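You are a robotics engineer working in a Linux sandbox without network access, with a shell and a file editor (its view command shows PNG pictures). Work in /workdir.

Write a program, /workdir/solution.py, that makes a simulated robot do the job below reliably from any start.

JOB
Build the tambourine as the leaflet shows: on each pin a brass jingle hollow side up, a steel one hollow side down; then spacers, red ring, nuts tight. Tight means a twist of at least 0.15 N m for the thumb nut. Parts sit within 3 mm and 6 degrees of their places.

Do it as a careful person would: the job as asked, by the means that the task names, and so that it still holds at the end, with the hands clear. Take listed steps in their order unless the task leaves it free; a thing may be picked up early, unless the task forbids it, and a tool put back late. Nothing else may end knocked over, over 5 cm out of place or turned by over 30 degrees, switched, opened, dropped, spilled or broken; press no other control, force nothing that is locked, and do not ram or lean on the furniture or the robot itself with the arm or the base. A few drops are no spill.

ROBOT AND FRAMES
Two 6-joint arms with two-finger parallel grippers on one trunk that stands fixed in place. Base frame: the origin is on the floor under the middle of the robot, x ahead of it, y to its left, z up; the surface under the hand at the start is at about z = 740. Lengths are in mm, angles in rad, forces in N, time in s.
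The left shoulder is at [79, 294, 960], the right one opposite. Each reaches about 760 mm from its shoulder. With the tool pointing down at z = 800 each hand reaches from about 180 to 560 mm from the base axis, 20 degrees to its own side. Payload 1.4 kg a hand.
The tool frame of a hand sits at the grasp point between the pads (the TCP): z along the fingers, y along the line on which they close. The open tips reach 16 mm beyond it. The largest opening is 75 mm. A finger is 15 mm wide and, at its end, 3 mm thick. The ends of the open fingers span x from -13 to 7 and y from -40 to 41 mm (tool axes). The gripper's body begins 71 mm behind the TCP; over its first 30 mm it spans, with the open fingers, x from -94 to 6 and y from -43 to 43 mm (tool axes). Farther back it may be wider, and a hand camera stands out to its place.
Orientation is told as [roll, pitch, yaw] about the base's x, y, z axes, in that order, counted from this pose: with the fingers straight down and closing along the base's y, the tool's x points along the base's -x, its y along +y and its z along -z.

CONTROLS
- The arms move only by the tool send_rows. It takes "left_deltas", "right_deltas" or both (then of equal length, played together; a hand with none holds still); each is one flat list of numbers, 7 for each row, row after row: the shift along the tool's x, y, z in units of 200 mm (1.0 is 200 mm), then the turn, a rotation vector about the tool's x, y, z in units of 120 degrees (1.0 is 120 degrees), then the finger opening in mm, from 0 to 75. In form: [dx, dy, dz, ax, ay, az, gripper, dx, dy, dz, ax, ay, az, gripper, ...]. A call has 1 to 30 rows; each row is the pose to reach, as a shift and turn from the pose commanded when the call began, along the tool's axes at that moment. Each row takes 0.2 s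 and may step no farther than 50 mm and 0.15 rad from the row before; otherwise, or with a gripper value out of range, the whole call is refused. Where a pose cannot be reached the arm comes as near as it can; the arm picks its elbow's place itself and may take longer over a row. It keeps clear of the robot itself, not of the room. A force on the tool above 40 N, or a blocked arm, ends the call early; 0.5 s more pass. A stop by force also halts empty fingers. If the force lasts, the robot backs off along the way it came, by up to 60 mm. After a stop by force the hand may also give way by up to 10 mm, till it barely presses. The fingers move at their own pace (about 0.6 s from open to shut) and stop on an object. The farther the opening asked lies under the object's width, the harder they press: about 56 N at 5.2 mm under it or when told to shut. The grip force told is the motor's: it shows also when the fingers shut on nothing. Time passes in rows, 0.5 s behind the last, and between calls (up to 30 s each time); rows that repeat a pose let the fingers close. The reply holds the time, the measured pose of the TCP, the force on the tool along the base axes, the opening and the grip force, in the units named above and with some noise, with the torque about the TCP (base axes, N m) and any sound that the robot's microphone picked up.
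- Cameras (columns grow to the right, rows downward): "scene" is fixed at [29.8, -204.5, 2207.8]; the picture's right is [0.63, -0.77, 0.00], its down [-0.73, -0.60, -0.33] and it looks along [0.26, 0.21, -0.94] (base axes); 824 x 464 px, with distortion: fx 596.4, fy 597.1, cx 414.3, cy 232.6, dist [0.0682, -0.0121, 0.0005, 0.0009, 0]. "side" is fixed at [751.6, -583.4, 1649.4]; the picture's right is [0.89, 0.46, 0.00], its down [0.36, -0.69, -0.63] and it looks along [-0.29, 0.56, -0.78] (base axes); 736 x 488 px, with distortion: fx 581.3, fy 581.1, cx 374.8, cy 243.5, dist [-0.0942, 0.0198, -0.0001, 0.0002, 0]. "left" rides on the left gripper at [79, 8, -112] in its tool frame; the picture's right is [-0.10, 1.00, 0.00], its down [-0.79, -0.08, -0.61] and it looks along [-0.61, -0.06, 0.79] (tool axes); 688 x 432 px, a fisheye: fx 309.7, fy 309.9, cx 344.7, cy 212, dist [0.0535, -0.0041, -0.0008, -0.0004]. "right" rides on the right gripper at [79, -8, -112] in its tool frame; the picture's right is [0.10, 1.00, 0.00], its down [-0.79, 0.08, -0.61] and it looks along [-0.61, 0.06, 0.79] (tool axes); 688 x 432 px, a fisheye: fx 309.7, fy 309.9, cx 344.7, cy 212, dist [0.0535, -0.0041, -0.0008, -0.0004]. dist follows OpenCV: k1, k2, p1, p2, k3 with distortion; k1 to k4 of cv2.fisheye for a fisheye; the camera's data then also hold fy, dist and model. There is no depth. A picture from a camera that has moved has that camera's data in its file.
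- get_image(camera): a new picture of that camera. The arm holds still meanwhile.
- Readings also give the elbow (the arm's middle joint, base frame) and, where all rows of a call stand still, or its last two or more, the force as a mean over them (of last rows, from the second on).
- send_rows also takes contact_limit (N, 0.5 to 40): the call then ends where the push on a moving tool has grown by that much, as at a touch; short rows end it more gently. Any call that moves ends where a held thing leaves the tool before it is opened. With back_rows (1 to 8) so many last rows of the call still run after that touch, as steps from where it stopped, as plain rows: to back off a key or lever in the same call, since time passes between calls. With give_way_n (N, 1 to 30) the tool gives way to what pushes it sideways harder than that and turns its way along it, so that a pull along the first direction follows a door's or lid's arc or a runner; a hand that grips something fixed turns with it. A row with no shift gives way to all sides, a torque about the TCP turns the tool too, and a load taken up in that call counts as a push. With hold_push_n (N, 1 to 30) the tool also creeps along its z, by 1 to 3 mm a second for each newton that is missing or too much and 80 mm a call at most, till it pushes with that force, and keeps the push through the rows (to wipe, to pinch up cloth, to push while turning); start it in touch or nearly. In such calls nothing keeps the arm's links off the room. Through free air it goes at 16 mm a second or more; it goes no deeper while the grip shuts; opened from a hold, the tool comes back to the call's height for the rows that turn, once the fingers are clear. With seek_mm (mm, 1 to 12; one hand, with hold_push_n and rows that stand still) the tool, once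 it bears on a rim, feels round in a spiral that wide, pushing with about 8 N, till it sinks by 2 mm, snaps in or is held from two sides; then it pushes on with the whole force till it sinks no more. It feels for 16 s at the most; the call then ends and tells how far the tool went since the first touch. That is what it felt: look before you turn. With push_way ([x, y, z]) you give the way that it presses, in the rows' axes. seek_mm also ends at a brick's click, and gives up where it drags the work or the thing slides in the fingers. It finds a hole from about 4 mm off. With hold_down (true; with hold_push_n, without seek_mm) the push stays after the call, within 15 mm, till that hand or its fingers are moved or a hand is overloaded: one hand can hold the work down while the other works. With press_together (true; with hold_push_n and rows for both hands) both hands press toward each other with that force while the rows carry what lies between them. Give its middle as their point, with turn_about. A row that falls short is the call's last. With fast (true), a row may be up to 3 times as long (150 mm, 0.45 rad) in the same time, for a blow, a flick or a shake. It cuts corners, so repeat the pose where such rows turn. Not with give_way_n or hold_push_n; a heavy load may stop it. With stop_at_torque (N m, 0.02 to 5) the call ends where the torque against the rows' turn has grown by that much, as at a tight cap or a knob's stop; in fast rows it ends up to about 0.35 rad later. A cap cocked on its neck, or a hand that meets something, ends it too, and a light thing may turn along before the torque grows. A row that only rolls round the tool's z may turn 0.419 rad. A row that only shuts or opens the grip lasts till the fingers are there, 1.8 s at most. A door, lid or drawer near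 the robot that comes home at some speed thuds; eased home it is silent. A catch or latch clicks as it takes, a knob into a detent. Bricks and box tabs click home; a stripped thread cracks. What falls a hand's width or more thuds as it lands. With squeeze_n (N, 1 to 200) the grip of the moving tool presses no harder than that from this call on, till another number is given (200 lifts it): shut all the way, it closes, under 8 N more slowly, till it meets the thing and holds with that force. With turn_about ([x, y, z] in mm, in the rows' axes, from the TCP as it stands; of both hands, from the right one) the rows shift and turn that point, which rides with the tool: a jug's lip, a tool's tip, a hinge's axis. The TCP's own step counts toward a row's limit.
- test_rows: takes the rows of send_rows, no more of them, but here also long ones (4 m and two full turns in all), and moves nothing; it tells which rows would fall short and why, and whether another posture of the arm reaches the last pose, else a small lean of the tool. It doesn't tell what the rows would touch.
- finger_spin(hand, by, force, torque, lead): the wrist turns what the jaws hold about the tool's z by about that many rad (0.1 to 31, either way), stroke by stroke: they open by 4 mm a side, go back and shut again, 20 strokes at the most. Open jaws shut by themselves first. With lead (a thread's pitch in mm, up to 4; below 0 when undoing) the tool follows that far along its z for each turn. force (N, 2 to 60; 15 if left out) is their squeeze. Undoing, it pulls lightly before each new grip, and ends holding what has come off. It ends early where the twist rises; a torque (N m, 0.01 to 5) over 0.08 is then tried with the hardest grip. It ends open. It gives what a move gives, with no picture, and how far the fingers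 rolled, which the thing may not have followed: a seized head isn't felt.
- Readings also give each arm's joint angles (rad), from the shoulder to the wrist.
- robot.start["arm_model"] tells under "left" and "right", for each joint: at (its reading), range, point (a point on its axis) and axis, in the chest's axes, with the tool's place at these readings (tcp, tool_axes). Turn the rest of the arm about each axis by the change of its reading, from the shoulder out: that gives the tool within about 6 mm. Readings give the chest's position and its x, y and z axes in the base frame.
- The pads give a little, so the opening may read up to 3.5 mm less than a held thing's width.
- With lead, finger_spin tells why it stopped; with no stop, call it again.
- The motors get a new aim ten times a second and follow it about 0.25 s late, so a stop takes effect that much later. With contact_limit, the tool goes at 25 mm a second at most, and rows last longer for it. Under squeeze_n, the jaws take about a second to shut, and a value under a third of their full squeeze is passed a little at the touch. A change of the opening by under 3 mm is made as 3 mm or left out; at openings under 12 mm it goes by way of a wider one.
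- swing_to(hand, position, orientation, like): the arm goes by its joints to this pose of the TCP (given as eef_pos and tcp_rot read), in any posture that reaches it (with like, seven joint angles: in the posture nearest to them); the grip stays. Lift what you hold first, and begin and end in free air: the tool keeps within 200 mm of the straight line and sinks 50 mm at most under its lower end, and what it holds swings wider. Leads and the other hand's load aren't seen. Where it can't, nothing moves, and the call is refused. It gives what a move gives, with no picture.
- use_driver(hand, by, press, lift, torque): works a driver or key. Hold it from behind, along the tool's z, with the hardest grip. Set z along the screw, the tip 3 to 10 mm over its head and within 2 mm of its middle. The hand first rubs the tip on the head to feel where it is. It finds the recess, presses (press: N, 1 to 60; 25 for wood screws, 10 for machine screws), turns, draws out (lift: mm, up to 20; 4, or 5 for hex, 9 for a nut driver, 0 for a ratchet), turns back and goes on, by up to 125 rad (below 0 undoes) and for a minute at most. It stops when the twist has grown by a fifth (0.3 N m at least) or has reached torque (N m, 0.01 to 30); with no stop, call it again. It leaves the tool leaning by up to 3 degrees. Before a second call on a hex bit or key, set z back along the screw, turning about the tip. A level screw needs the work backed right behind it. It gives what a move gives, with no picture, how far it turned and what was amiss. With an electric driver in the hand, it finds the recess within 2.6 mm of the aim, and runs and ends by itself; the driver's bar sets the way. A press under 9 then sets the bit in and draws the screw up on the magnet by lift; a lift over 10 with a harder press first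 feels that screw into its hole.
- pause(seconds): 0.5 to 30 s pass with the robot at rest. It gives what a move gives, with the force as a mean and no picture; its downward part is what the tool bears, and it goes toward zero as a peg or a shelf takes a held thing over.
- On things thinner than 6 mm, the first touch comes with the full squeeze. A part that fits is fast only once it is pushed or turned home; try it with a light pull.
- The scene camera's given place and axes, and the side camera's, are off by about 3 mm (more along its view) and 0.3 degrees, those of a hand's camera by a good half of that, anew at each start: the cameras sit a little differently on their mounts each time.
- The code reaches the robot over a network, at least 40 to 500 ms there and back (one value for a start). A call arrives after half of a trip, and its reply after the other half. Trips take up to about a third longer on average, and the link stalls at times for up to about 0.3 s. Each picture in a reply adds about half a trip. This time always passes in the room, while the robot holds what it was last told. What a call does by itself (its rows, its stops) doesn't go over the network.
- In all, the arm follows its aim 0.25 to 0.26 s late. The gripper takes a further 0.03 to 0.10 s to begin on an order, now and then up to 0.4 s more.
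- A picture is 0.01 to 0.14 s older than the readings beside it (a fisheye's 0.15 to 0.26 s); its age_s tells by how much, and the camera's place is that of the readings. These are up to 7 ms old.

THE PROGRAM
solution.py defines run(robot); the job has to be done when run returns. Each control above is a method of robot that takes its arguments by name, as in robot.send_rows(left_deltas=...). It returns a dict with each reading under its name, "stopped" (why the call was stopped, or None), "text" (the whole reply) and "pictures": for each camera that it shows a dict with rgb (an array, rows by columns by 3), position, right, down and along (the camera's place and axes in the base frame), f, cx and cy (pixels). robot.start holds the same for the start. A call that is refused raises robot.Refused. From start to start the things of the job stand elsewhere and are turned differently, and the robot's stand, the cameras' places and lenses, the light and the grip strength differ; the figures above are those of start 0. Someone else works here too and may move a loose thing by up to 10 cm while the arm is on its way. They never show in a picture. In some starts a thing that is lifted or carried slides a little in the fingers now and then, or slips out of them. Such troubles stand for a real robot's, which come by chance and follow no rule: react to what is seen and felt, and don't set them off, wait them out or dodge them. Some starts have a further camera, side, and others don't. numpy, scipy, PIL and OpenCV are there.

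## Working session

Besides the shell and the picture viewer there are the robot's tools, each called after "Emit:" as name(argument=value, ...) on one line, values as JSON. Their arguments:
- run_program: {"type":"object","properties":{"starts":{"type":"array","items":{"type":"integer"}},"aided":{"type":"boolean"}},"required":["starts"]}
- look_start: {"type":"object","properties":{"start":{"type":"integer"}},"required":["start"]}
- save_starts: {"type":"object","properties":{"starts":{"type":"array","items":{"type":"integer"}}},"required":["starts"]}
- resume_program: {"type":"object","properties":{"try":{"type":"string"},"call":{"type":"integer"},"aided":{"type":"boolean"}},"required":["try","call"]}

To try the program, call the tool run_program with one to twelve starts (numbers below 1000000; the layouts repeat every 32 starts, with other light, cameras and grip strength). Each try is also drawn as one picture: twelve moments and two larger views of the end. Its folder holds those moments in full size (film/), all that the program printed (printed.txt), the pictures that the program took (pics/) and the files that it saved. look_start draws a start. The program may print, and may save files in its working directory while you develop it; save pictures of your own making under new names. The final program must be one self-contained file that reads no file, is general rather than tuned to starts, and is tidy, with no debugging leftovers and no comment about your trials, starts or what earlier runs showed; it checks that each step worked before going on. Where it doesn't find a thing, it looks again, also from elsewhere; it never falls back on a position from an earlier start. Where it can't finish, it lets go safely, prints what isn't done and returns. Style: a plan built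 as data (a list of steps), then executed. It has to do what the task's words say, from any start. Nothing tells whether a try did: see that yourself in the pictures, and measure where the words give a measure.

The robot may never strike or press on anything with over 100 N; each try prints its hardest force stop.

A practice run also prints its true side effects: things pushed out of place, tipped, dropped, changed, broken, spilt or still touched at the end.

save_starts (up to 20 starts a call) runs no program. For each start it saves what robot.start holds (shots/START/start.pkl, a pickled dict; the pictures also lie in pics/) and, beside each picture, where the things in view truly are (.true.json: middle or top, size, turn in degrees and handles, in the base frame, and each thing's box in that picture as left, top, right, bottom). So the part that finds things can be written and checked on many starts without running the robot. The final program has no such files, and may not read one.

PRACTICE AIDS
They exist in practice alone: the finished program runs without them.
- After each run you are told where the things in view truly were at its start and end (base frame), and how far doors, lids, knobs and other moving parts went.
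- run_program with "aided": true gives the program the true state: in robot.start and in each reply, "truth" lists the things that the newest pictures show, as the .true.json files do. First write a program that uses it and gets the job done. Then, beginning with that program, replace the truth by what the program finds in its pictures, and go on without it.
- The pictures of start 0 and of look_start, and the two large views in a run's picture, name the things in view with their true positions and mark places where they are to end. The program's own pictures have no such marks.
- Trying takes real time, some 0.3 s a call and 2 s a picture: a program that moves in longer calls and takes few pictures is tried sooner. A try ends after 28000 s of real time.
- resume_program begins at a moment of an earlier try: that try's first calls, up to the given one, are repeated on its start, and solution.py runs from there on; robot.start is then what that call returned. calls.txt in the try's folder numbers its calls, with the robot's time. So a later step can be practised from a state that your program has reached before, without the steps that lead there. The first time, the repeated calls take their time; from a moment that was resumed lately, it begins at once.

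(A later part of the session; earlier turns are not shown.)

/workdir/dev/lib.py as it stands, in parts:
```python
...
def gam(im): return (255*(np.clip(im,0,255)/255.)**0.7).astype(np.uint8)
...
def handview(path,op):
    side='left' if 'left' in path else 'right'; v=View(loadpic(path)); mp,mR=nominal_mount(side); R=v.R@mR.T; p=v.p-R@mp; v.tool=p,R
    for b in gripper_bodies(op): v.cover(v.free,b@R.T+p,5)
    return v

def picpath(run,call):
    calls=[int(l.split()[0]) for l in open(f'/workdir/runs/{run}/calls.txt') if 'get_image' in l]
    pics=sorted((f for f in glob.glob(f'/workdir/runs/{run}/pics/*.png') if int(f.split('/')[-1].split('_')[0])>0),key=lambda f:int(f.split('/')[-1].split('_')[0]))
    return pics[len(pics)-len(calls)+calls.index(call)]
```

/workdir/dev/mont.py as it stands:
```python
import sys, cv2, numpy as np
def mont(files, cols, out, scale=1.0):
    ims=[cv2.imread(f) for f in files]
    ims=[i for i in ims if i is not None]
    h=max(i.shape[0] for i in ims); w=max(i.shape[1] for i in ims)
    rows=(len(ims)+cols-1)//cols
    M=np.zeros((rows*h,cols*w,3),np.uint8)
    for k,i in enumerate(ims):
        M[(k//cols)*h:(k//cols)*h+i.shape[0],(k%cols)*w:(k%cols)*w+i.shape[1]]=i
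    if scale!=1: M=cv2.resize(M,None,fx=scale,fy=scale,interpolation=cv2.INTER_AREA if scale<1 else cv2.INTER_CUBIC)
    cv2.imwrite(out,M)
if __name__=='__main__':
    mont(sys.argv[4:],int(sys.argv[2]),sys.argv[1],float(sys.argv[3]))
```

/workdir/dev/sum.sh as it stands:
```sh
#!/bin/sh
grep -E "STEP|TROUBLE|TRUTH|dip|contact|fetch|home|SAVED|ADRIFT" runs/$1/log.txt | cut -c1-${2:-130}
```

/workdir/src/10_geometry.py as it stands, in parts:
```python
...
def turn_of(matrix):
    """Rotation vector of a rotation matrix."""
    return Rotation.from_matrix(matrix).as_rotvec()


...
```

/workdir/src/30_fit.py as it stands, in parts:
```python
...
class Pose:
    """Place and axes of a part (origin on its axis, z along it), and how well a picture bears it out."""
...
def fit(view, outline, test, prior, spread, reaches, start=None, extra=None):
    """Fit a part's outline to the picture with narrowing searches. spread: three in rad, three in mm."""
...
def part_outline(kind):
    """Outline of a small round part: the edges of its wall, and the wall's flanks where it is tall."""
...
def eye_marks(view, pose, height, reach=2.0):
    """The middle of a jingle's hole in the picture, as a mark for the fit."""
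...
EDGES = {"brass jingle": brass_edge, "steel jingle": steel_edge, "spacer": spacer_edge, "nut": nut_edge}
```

```bash
cd /workdir && dev/sum.sh 017_start28 | tail -n 22; tail -12 runs/017_start28/log.txt | cut -c1-140; echo; sed -n '/STEP slip_on (.brass jingle., 7) 0/,$p' runs/017_start29/log.txt | grep -v nudge | cut -c1-140 | head -90
```

```text
234   fetch brass jingle [ 479. -267.] lean 0.0 1.0 118 [-0.2 -0.  -1.2] [ 3.7  1.4 -0.1]
249     TRUTH brass jingle [ 0.7 -0.   0.6] 32
257    dip 8 [-0.4  0.7 -4.4] [-0.7  0.7  1.1]
259    dip 12 [ -0.5   1.3 -10.2] [-0.9 -0.4  1.4]
264 STEP slip_on ('brass jingle', 4) 0 call 109
269   fetch brass jingle [ 525. -168.] lean 0.0 1.0 118 [ 0.3  0.6 -1.5] [ 3.   0.8 -0.4]
287     TRUTH brass jingle [-1.7 -1.3  0.7] 35
293    dip 8 [-1.5  1.7 -7.9] [ 0.  -1.   1.1]
298 STEP slip_on ('brass jingle', 7) 0 call 125
303   fetch brass jingle [498. -94.] lean 0.0 1.0 118 [ 0.2  0.9 -2.6] [ 1.8  1.4 -1.5]
318     TRUTH brass jingle [-0.5  1.9  1.1] 33
322    dip 8 [-1.3 -1.1 -5.4] [-1.6 -0.6  0.3]
328 STEP slip_on ('brass jingle', 5) 0 call 140
335   fetch brass jingle [ 553. -241.] lean 0.0 1.0 118 [ 0.1 -0.5 -1.1] [ 4.7 -0.2  0. ]
349     TRUTH brass jingle [-0.7 -1.   1.5] 33
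356    dip 8 [-2.   0.6 -5.5] [-0.8 -1.   0.8]
362 SAVED brass call 156
362 STEP slip_on ('steel jingle', 1) 0 call 156
370   fetch steel jingle [ 600. -138.] lean 0.36 1.0 118 [ 1.8  0.8 -0. ] [ 6.8  3.8 -2.1]
388 TROUBLE the steel jingle does not show between the fingers
388 STEP slip_on ('steel jingle', 1) 1 call 164
392 TROUBLE the steel jingle does not show between the fingers
362 SAVED brass call 156
362 STEP slip_on ('steel jingle', 1) 0 call 156
370   fetch steel jingle [ 600. -138.] lean 0.36 1.0 118 [ 1.8  0.8 -0. ] [ 6.8  3.8 -2.1]
374   approach right [ -0.    7.9 -16.5  10.9  -0.4  -1.1] [0.4 0.1 0. ]
377   closed 44.6 [ 1.7 -0.  12.8]
388   approach right [-0.  -4.7 14.5 -9.5  4.  -1.1] [-0.  -1.  -1.4]
388     held 0.0 0 [ 1.7 -0.  12.8] [-1.2 -2.9]
388 TROUBLE the steel jingle does not show between the fingers
388 STEP slip_on ('steel jingle', 1) 1 call 164
392   approach right [ -2.2   9.2 -14.7   6.6  -2.   -0.9] [ 1.2  0.1 -0.8]
392     held 0.08 6 [ 2.6 -1.7 12.6] [ 0.8 -1.7]
392 TROUBLE the steel jingle does not show between the fingers

269 STEP slip_on ('brass jingle', 7) 0 call 110
274   fetch brass jingle [ 317. -128.] lean 0.0 0.92 108 [-2.1 -0.2  1.7] [-1.  -3.4  2.8]
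278   approach left [ 0.8  2.  14.7 -9.3  3.3  2.6] [-1.1  1.8 -4.6]
282   approach left [ -2.9 -11.1  12.5  -4.7  -3.5  -7.5] [0.5 1.  2.5]
287   approach left [ 1.  -5.4 -4.5  4.7  3.2  2.6] [ 0.7 -0.9  3.6]
289   closed 43.7 [ 1.6  1.1 16.6]
298   approach left [ 1.4  7.3 -1.6  3.1  2.4  1.9] [-1.   0.3 -1.5]
298     held 0.58 42 [-0.5 -0.8 14.9] [-4.3 -3.5]
298     ring 0.78 100 3 [-2.6 -2.  -0.4] [-0.1 -0.  -0.1]
298     TRUTH brass jingle [ 3.2  0.9 -3.9] 33
298    hover [108.6 -24.  -10.6] [19.3 -1.5 23.5]
302    dip 8 [-2.1  4.5 -5.3] [-0.2  0.2  2.4]
308   seated brass jingle 7 0.0 0 [0. 0. 0.] [0. 0.] ([245.0, 191.0, 746.0], 17, [734.0, 758.0])
308 TROUBLE the brass jingle is not on post 7
308 STEP slip_on ('brass jingle', 7) 1 call 127
314   fetch brass jingle [411. -72.] lean 0.0 0.98 116 [-1.3 -1.2  2.3] [-1.8 -5.6  3.4]
318   approach left [-0.5 -8.  -5.7  1.3 -0.   0.2] [ 2.2 -1.6  5.3]
322   approach left [-1.7 -0.6 -1.9  4.8 -0.2  0.3] [0.3 0.9 0.8]
324   closed 43.8 [ 1.8 -0.5 13.8]
333   approach left [-0.6  2.8 -3.4  3.8 -0.4 -3.6] [-0.   0.1 -0. ]
333     held 0.92 72 [ 2.7 -0.6 13.7] [-3.6 -5.7]
333     ring 0.8 93 3 [ 0.2  0.4 -0.2] [-0.1  0.   0.3]
333     TRUTH brass jingle [0.7 1.6 0.7] 32
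333    hover [101.5   6.   -4.2] [16.2 -6.3 23.1]
337    dip 8 [-0.8  2.1 -5.5] [-0.7  0.1  0.2]
343   seated brass jingle 7 0.76 90 [-1.3 -0.5  0.5] [-2.5 -0.4] ([274.0, 191.0, 755.0], 0, [752.0, 757.0])
343 STEP slip_on ('brass jingle', 1) 0 call 143
351   fetch brass jingle [ 380. -155.] lean 0.0 0.92 109 [-0.7 -0.5  1.1] [-12.  -11.6   2.2]
355   approach right [ 0.2  0.7  5.  -3.7  0.1 -2.1] [-1.  -0.5 -1.2]
357   closed 45.1 [-0.2  0.  11.8]
368   approach right [ 0.7 -2.7  1.1  4.6  0.9  1.1] [-0.8 -0.7  1. ]
368     held 1.0 76 [ 0.6 -0.3 12.7] [-1.1 -4.8]
368     ring 0.95 58 3 [-0.4 -2.6 -1.1] [-0.1 -0.  -0.9]
368     TRUTH brass jingle [1.6 2.2 2.9] 31
368    hover [46.7 -2.5 61. ] [ 6.2  8.6 23.3]
374    dip 8 [ 0.7 -1.   0.6] [-1.1 -0.1  4.3]
374     held 0.82 61 [ 0.1 -0.7 13.2] [-0.2  0.5]
374     ring 0.62 33 3 [-0.3 -1.2 -1.2] [-0.   0.  -0.1]
374     TRUTH brass jingle [2.4 0.9 0.9] 31
374    contact 0.4 [ 1.5 -2.7]
382    dip 8 [-0.2  0.4 -5.1] [0.7 0.4 0.6]
387   seated brass jingle 1 0.97 115 [ 0.1 -0.3 -0.4] [-0.6 -0.1] ([396.0, 100.0, 755.0], 0, [752.0, 757.0])
387 STEP slip_on ('brass jingle', 8) 0 call 165
394 overview {'red ring': [[629.0, 452.0]], 'brass jingle': [[241.0, 186.0]], 'steel jingle': [[485.0, -97.0], [505.0, -22.0], [562.0, -117.
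408 TROUBLE the brass jingle is not where it was seen
408 STEP slip_on ('brass jingle', 8) 1 call 171
416 overview {'red ring': [[629.0, 451.0]], 'brass jingle': [[241.0, 186.0]], 'steel jingle': [[485.0, -97.0], [505.0, -22.0], [562.0, -117.
431 TROUBLE the brass jingle is not where it was seen
```

```bash
cd /workdir && cat > dev/pp.py <<'E'
exec(open('/workdir/dev/lib.py').read())
# pp.py run time... : montage of the pictures taken nearest to these clock times
run=sys.argv[1]; C=[(int(l.split()[0]),float(l.split()[1])) for l in open(f'/workdir/runs/{run}/calls.txt') if 'get_image' in l]
ims=[]
for t in sys.argv[2:]:
    c=min(C,key=lambda c:abs(c[1]-float(t))); f=picpath(run,c[0]); print(c,f); ims.append(cv2.resize(gam(cv2.imread(f)),(688,432)))
if len(ims)%2: ims.append(0*ims[0])
cv2.imwrite('/tmp/a.png',np.vstack([np.hstack(ims[k:k+2]) for k in range(0,len(ims),2)]))
E
python dev/pp.py 017_start28 370 388; cp /tmp/a.png /tmp/b.png; python dev/pp.py 017_start29 274 298 308 368; python dev/mont.py /tmp/a.png 1 1 /tmp/b.png /tmp/a.png 2>/dev/null || python -c "
import cv2,numpy as np; cv2.imwrite('/tmp/a.png',np.vstack([cv2.imread('/tmp/b.png'),cv2.imread('/tmp/a.png')]))"
```

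```text
(158, 370.2) /workdir/runs/017_start28/pics/192_right.png
(164, 387.8) /workdir/runs/017_start28/pics/198_right.png
(112, 274.1) /workdir/runs/017_start29/pics/141_left.png
(120, 298.1) /workdir/runs/017_start29/pics/150_left.png
(127, 307.8) /workdir/runs/017_start29/pics/158_left.png
(152, 368.5) /workdir/runs/017_start29/pics/186_right.png
```

View /tmp/a.png

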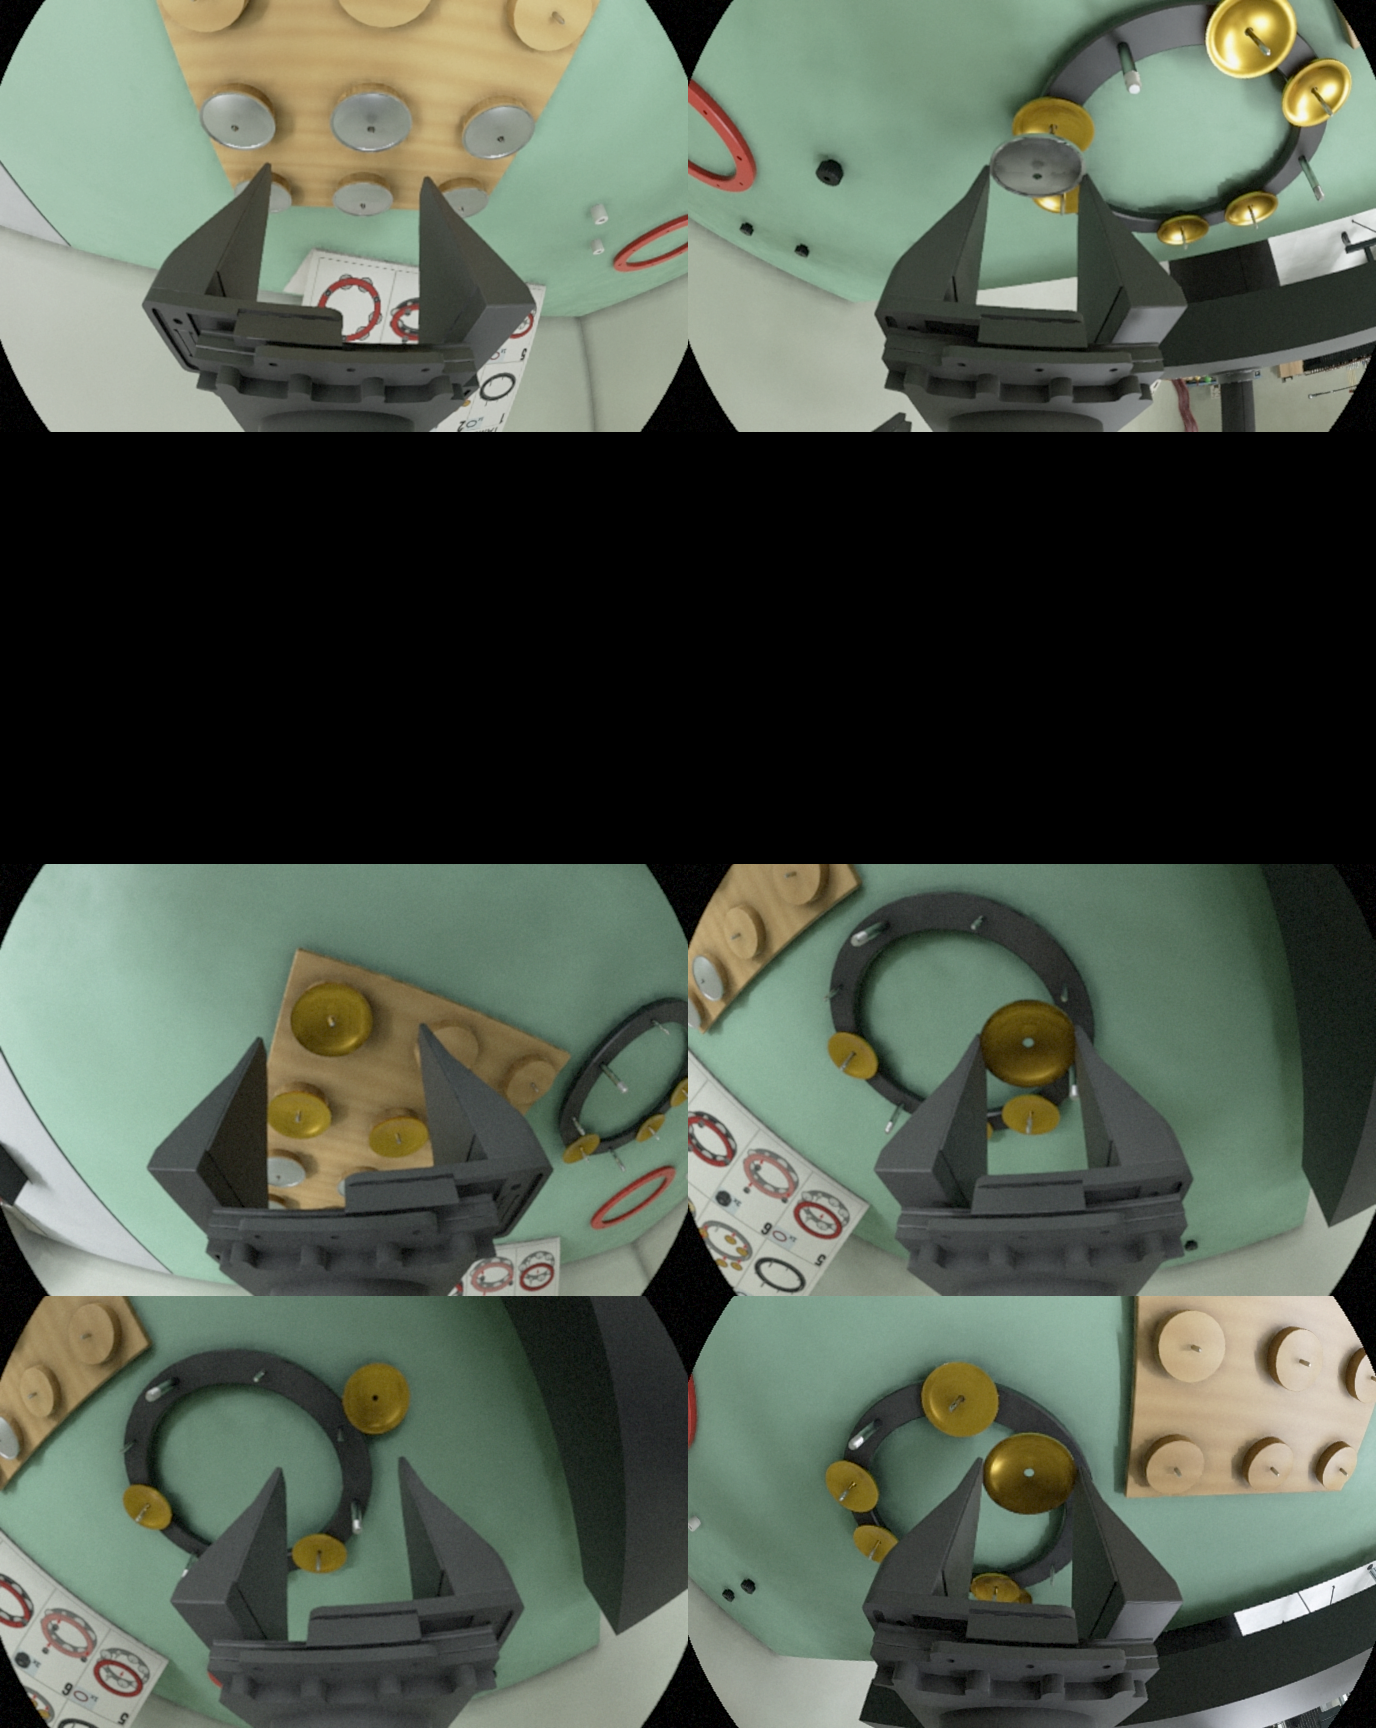

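```bash
cd /workdir && python - <<'E'
exec(open('/workdir/dev/lib.py').read())
v=handview('runs/017_start28/pics/198_right.png',44.6)
for x,ys in((345,range(128,142)),(347,range(186,200)),(320,range(178,192))):
    print(v.image[list(ys),x-1:x+2].mean(1).T.round().astype(int)); print(v.matness[list(ys),x])
im=cv2.resize(gam(v.image[110:220,270:430,::-1]),None,fx=6,fy=6,interpolation=cv2.INTER_CUBIC); cv2.imwrite('/tmp/a.png',im)
E
```

```text
[[152 167 183 193 177 112  80  80  77  67  55  49  51  52]
 [120 135 153 170 167 119 100 100  93  76  62  54  55  57]
 [ 31  38  51  73  88  68  69  82  80  67  54  49  50  52]]
[-0.78 -0.7  -0.58 -0.41 -0.18  0.16  0.56  0.69  0.6   0.47  0.36  0.3   0.27  0.26]
[[ 99  95  94  93  90  88  86  78  63  70  86 108 121 124]
 [106 102 102  99  95  94  92  83  66  71  86  99 103 101]
 [ 94  90  90  88  85  82  81  74  60  64  71  67  51  35]]
[ 0.24  0.23  0.23  0.21  0.21  0.21  0.21  0.18  0.13  0.05 -0.09 -0.3  -0.5  -0.61]
[[ 87  88  89  93  93  95  96  92  76  49  45  51  68 100]
 [ 93  95  97 100 101 102 102  98  82  53  51  61  84 125]
 [ 83  84  85  88  89  90  92  88  74  48  45  53  72 106]]
[0.23 0.25 0.26 0.25 0.25 0.23 0.21 0.21 0.23 0.26 0.37 0.56 0.7  0.78]
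```

View /tmp/a.png

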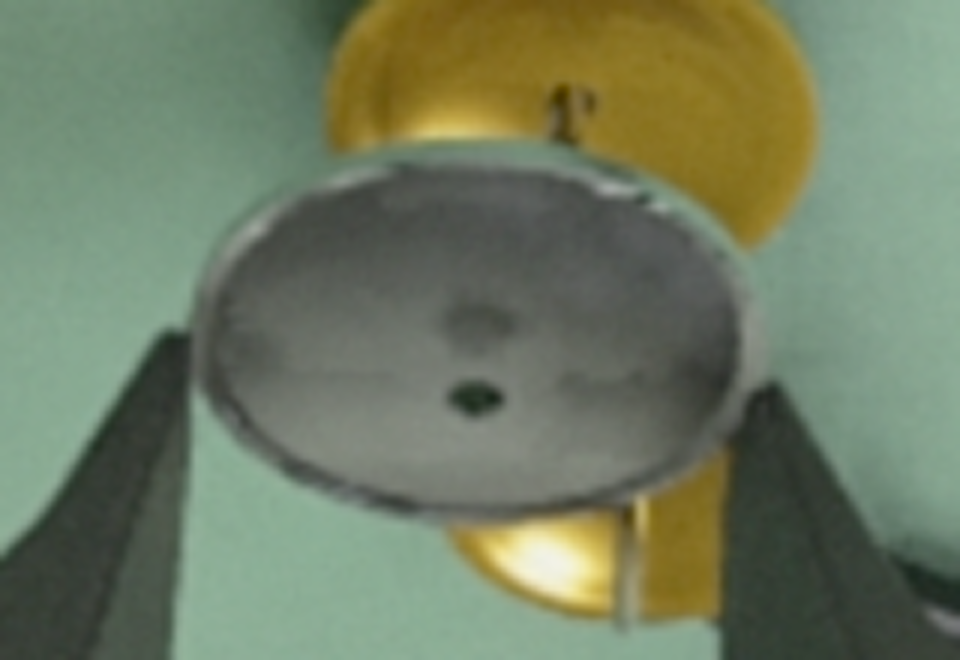

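```bash
cd /workdir && python - <<'E'
exec(open('/workdir/dev/lib.py').read())
v=handview('runs/017_start28/pics/198_right.png',44.6); p,R=v.tool; kind='steel jingle'
for x,z in((1.7,12.8),(6,15),(8,17),(10,15)):
    s=fit(v,part_outline(kind),EDGES[kind],Pose(p+R@[x,0,z]),[.05,.05,.01,4,4,4],(8,5,3,2,2),extra=lambda v,q:eye_marks(v,q,4.))
    print(s.share,s.count,R.T@(s.t-p),turn_of(s.R)*57.3)
E
sed -n '156,166p' runs/017_start28/calls.txt; ls runs/017_start28/film; grep -E "closed|held" runs/017_start28/log.txt | cut -c1-80
```

```text
0.4025974025974026 31 [7.7  0.89 8.34] [ 2.25  3.85 -0.  ]
0.8333333333333334 70 [ 7.57  1.19 14.44] [1.9  0.14 0.  ]
0.8452380952380952 71 [ 7.49  1.2  14.59] [1.97 0.18 0.  ]
0.8214285714285714 69 [ 7.83  1.15 13.97] [1.69 0.01 0.  ]
156 362.1 s get_image
157 370.1 s send_rows
158 370.2 s get_image
159 374.0 s send_rows
160 376.6 s send_rows
161 377.8 s send_rows
162 383.9 s send_rows
163 387.7 s send_rows
164 387.8 s get_image
165 391.9 s send_rows
166 392.0 s get_image
00_0s.png
01_16s.png
02_47s.png
03_65s.png
04_94s.png
05_121s.png
06_152s.png
07_197s.png
08_234s.png
09_278s.png
10_349s.png
11_392s.png
53   closed 21.2
168   closed 45.0 [ 0.4 -0.4 14.3]
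179     held 0.92 71 [-0.1  0.4 15.4] [-0.8 -3.4]
207   closed 45.0 [ 1.   1.1 13.5]
214     held 0.86 65 [ 0.3  0.4 14.5] [ 1.7 -0.8]
240   closed 43.2 [ 2.5  0.2 13.3]
249     held 0.88 68 [ 2.6  0.4 14.6] [ 0.1 -4. ]
280   closed 45.0 [ 0.3  0.3 13.8]
287     held 0.89 66 [-2.   0.5 13.7] [ 2.5 -2.9]
309   closed 43.6 [ 1.   0.6 11.2]
318     held 0.92 67 [ 1.4  0.4 11.5] [ 3.5 -2.6]
342   closed 42.8 [-0.1 -0.2 14.3]
349     held 0.8 61 [ 1.   0.5 16.3] [ 2.9 -3.4]
377   closed 44.6 [ 1.7 -0.  12.8]
388     held 0.0 0 [ 1.7 -0.  12.8] [-1.2 -2.9]
392     held 0.08 6 [ 2.6 -1.7 12.6] [ 0.8 -1.7]
```

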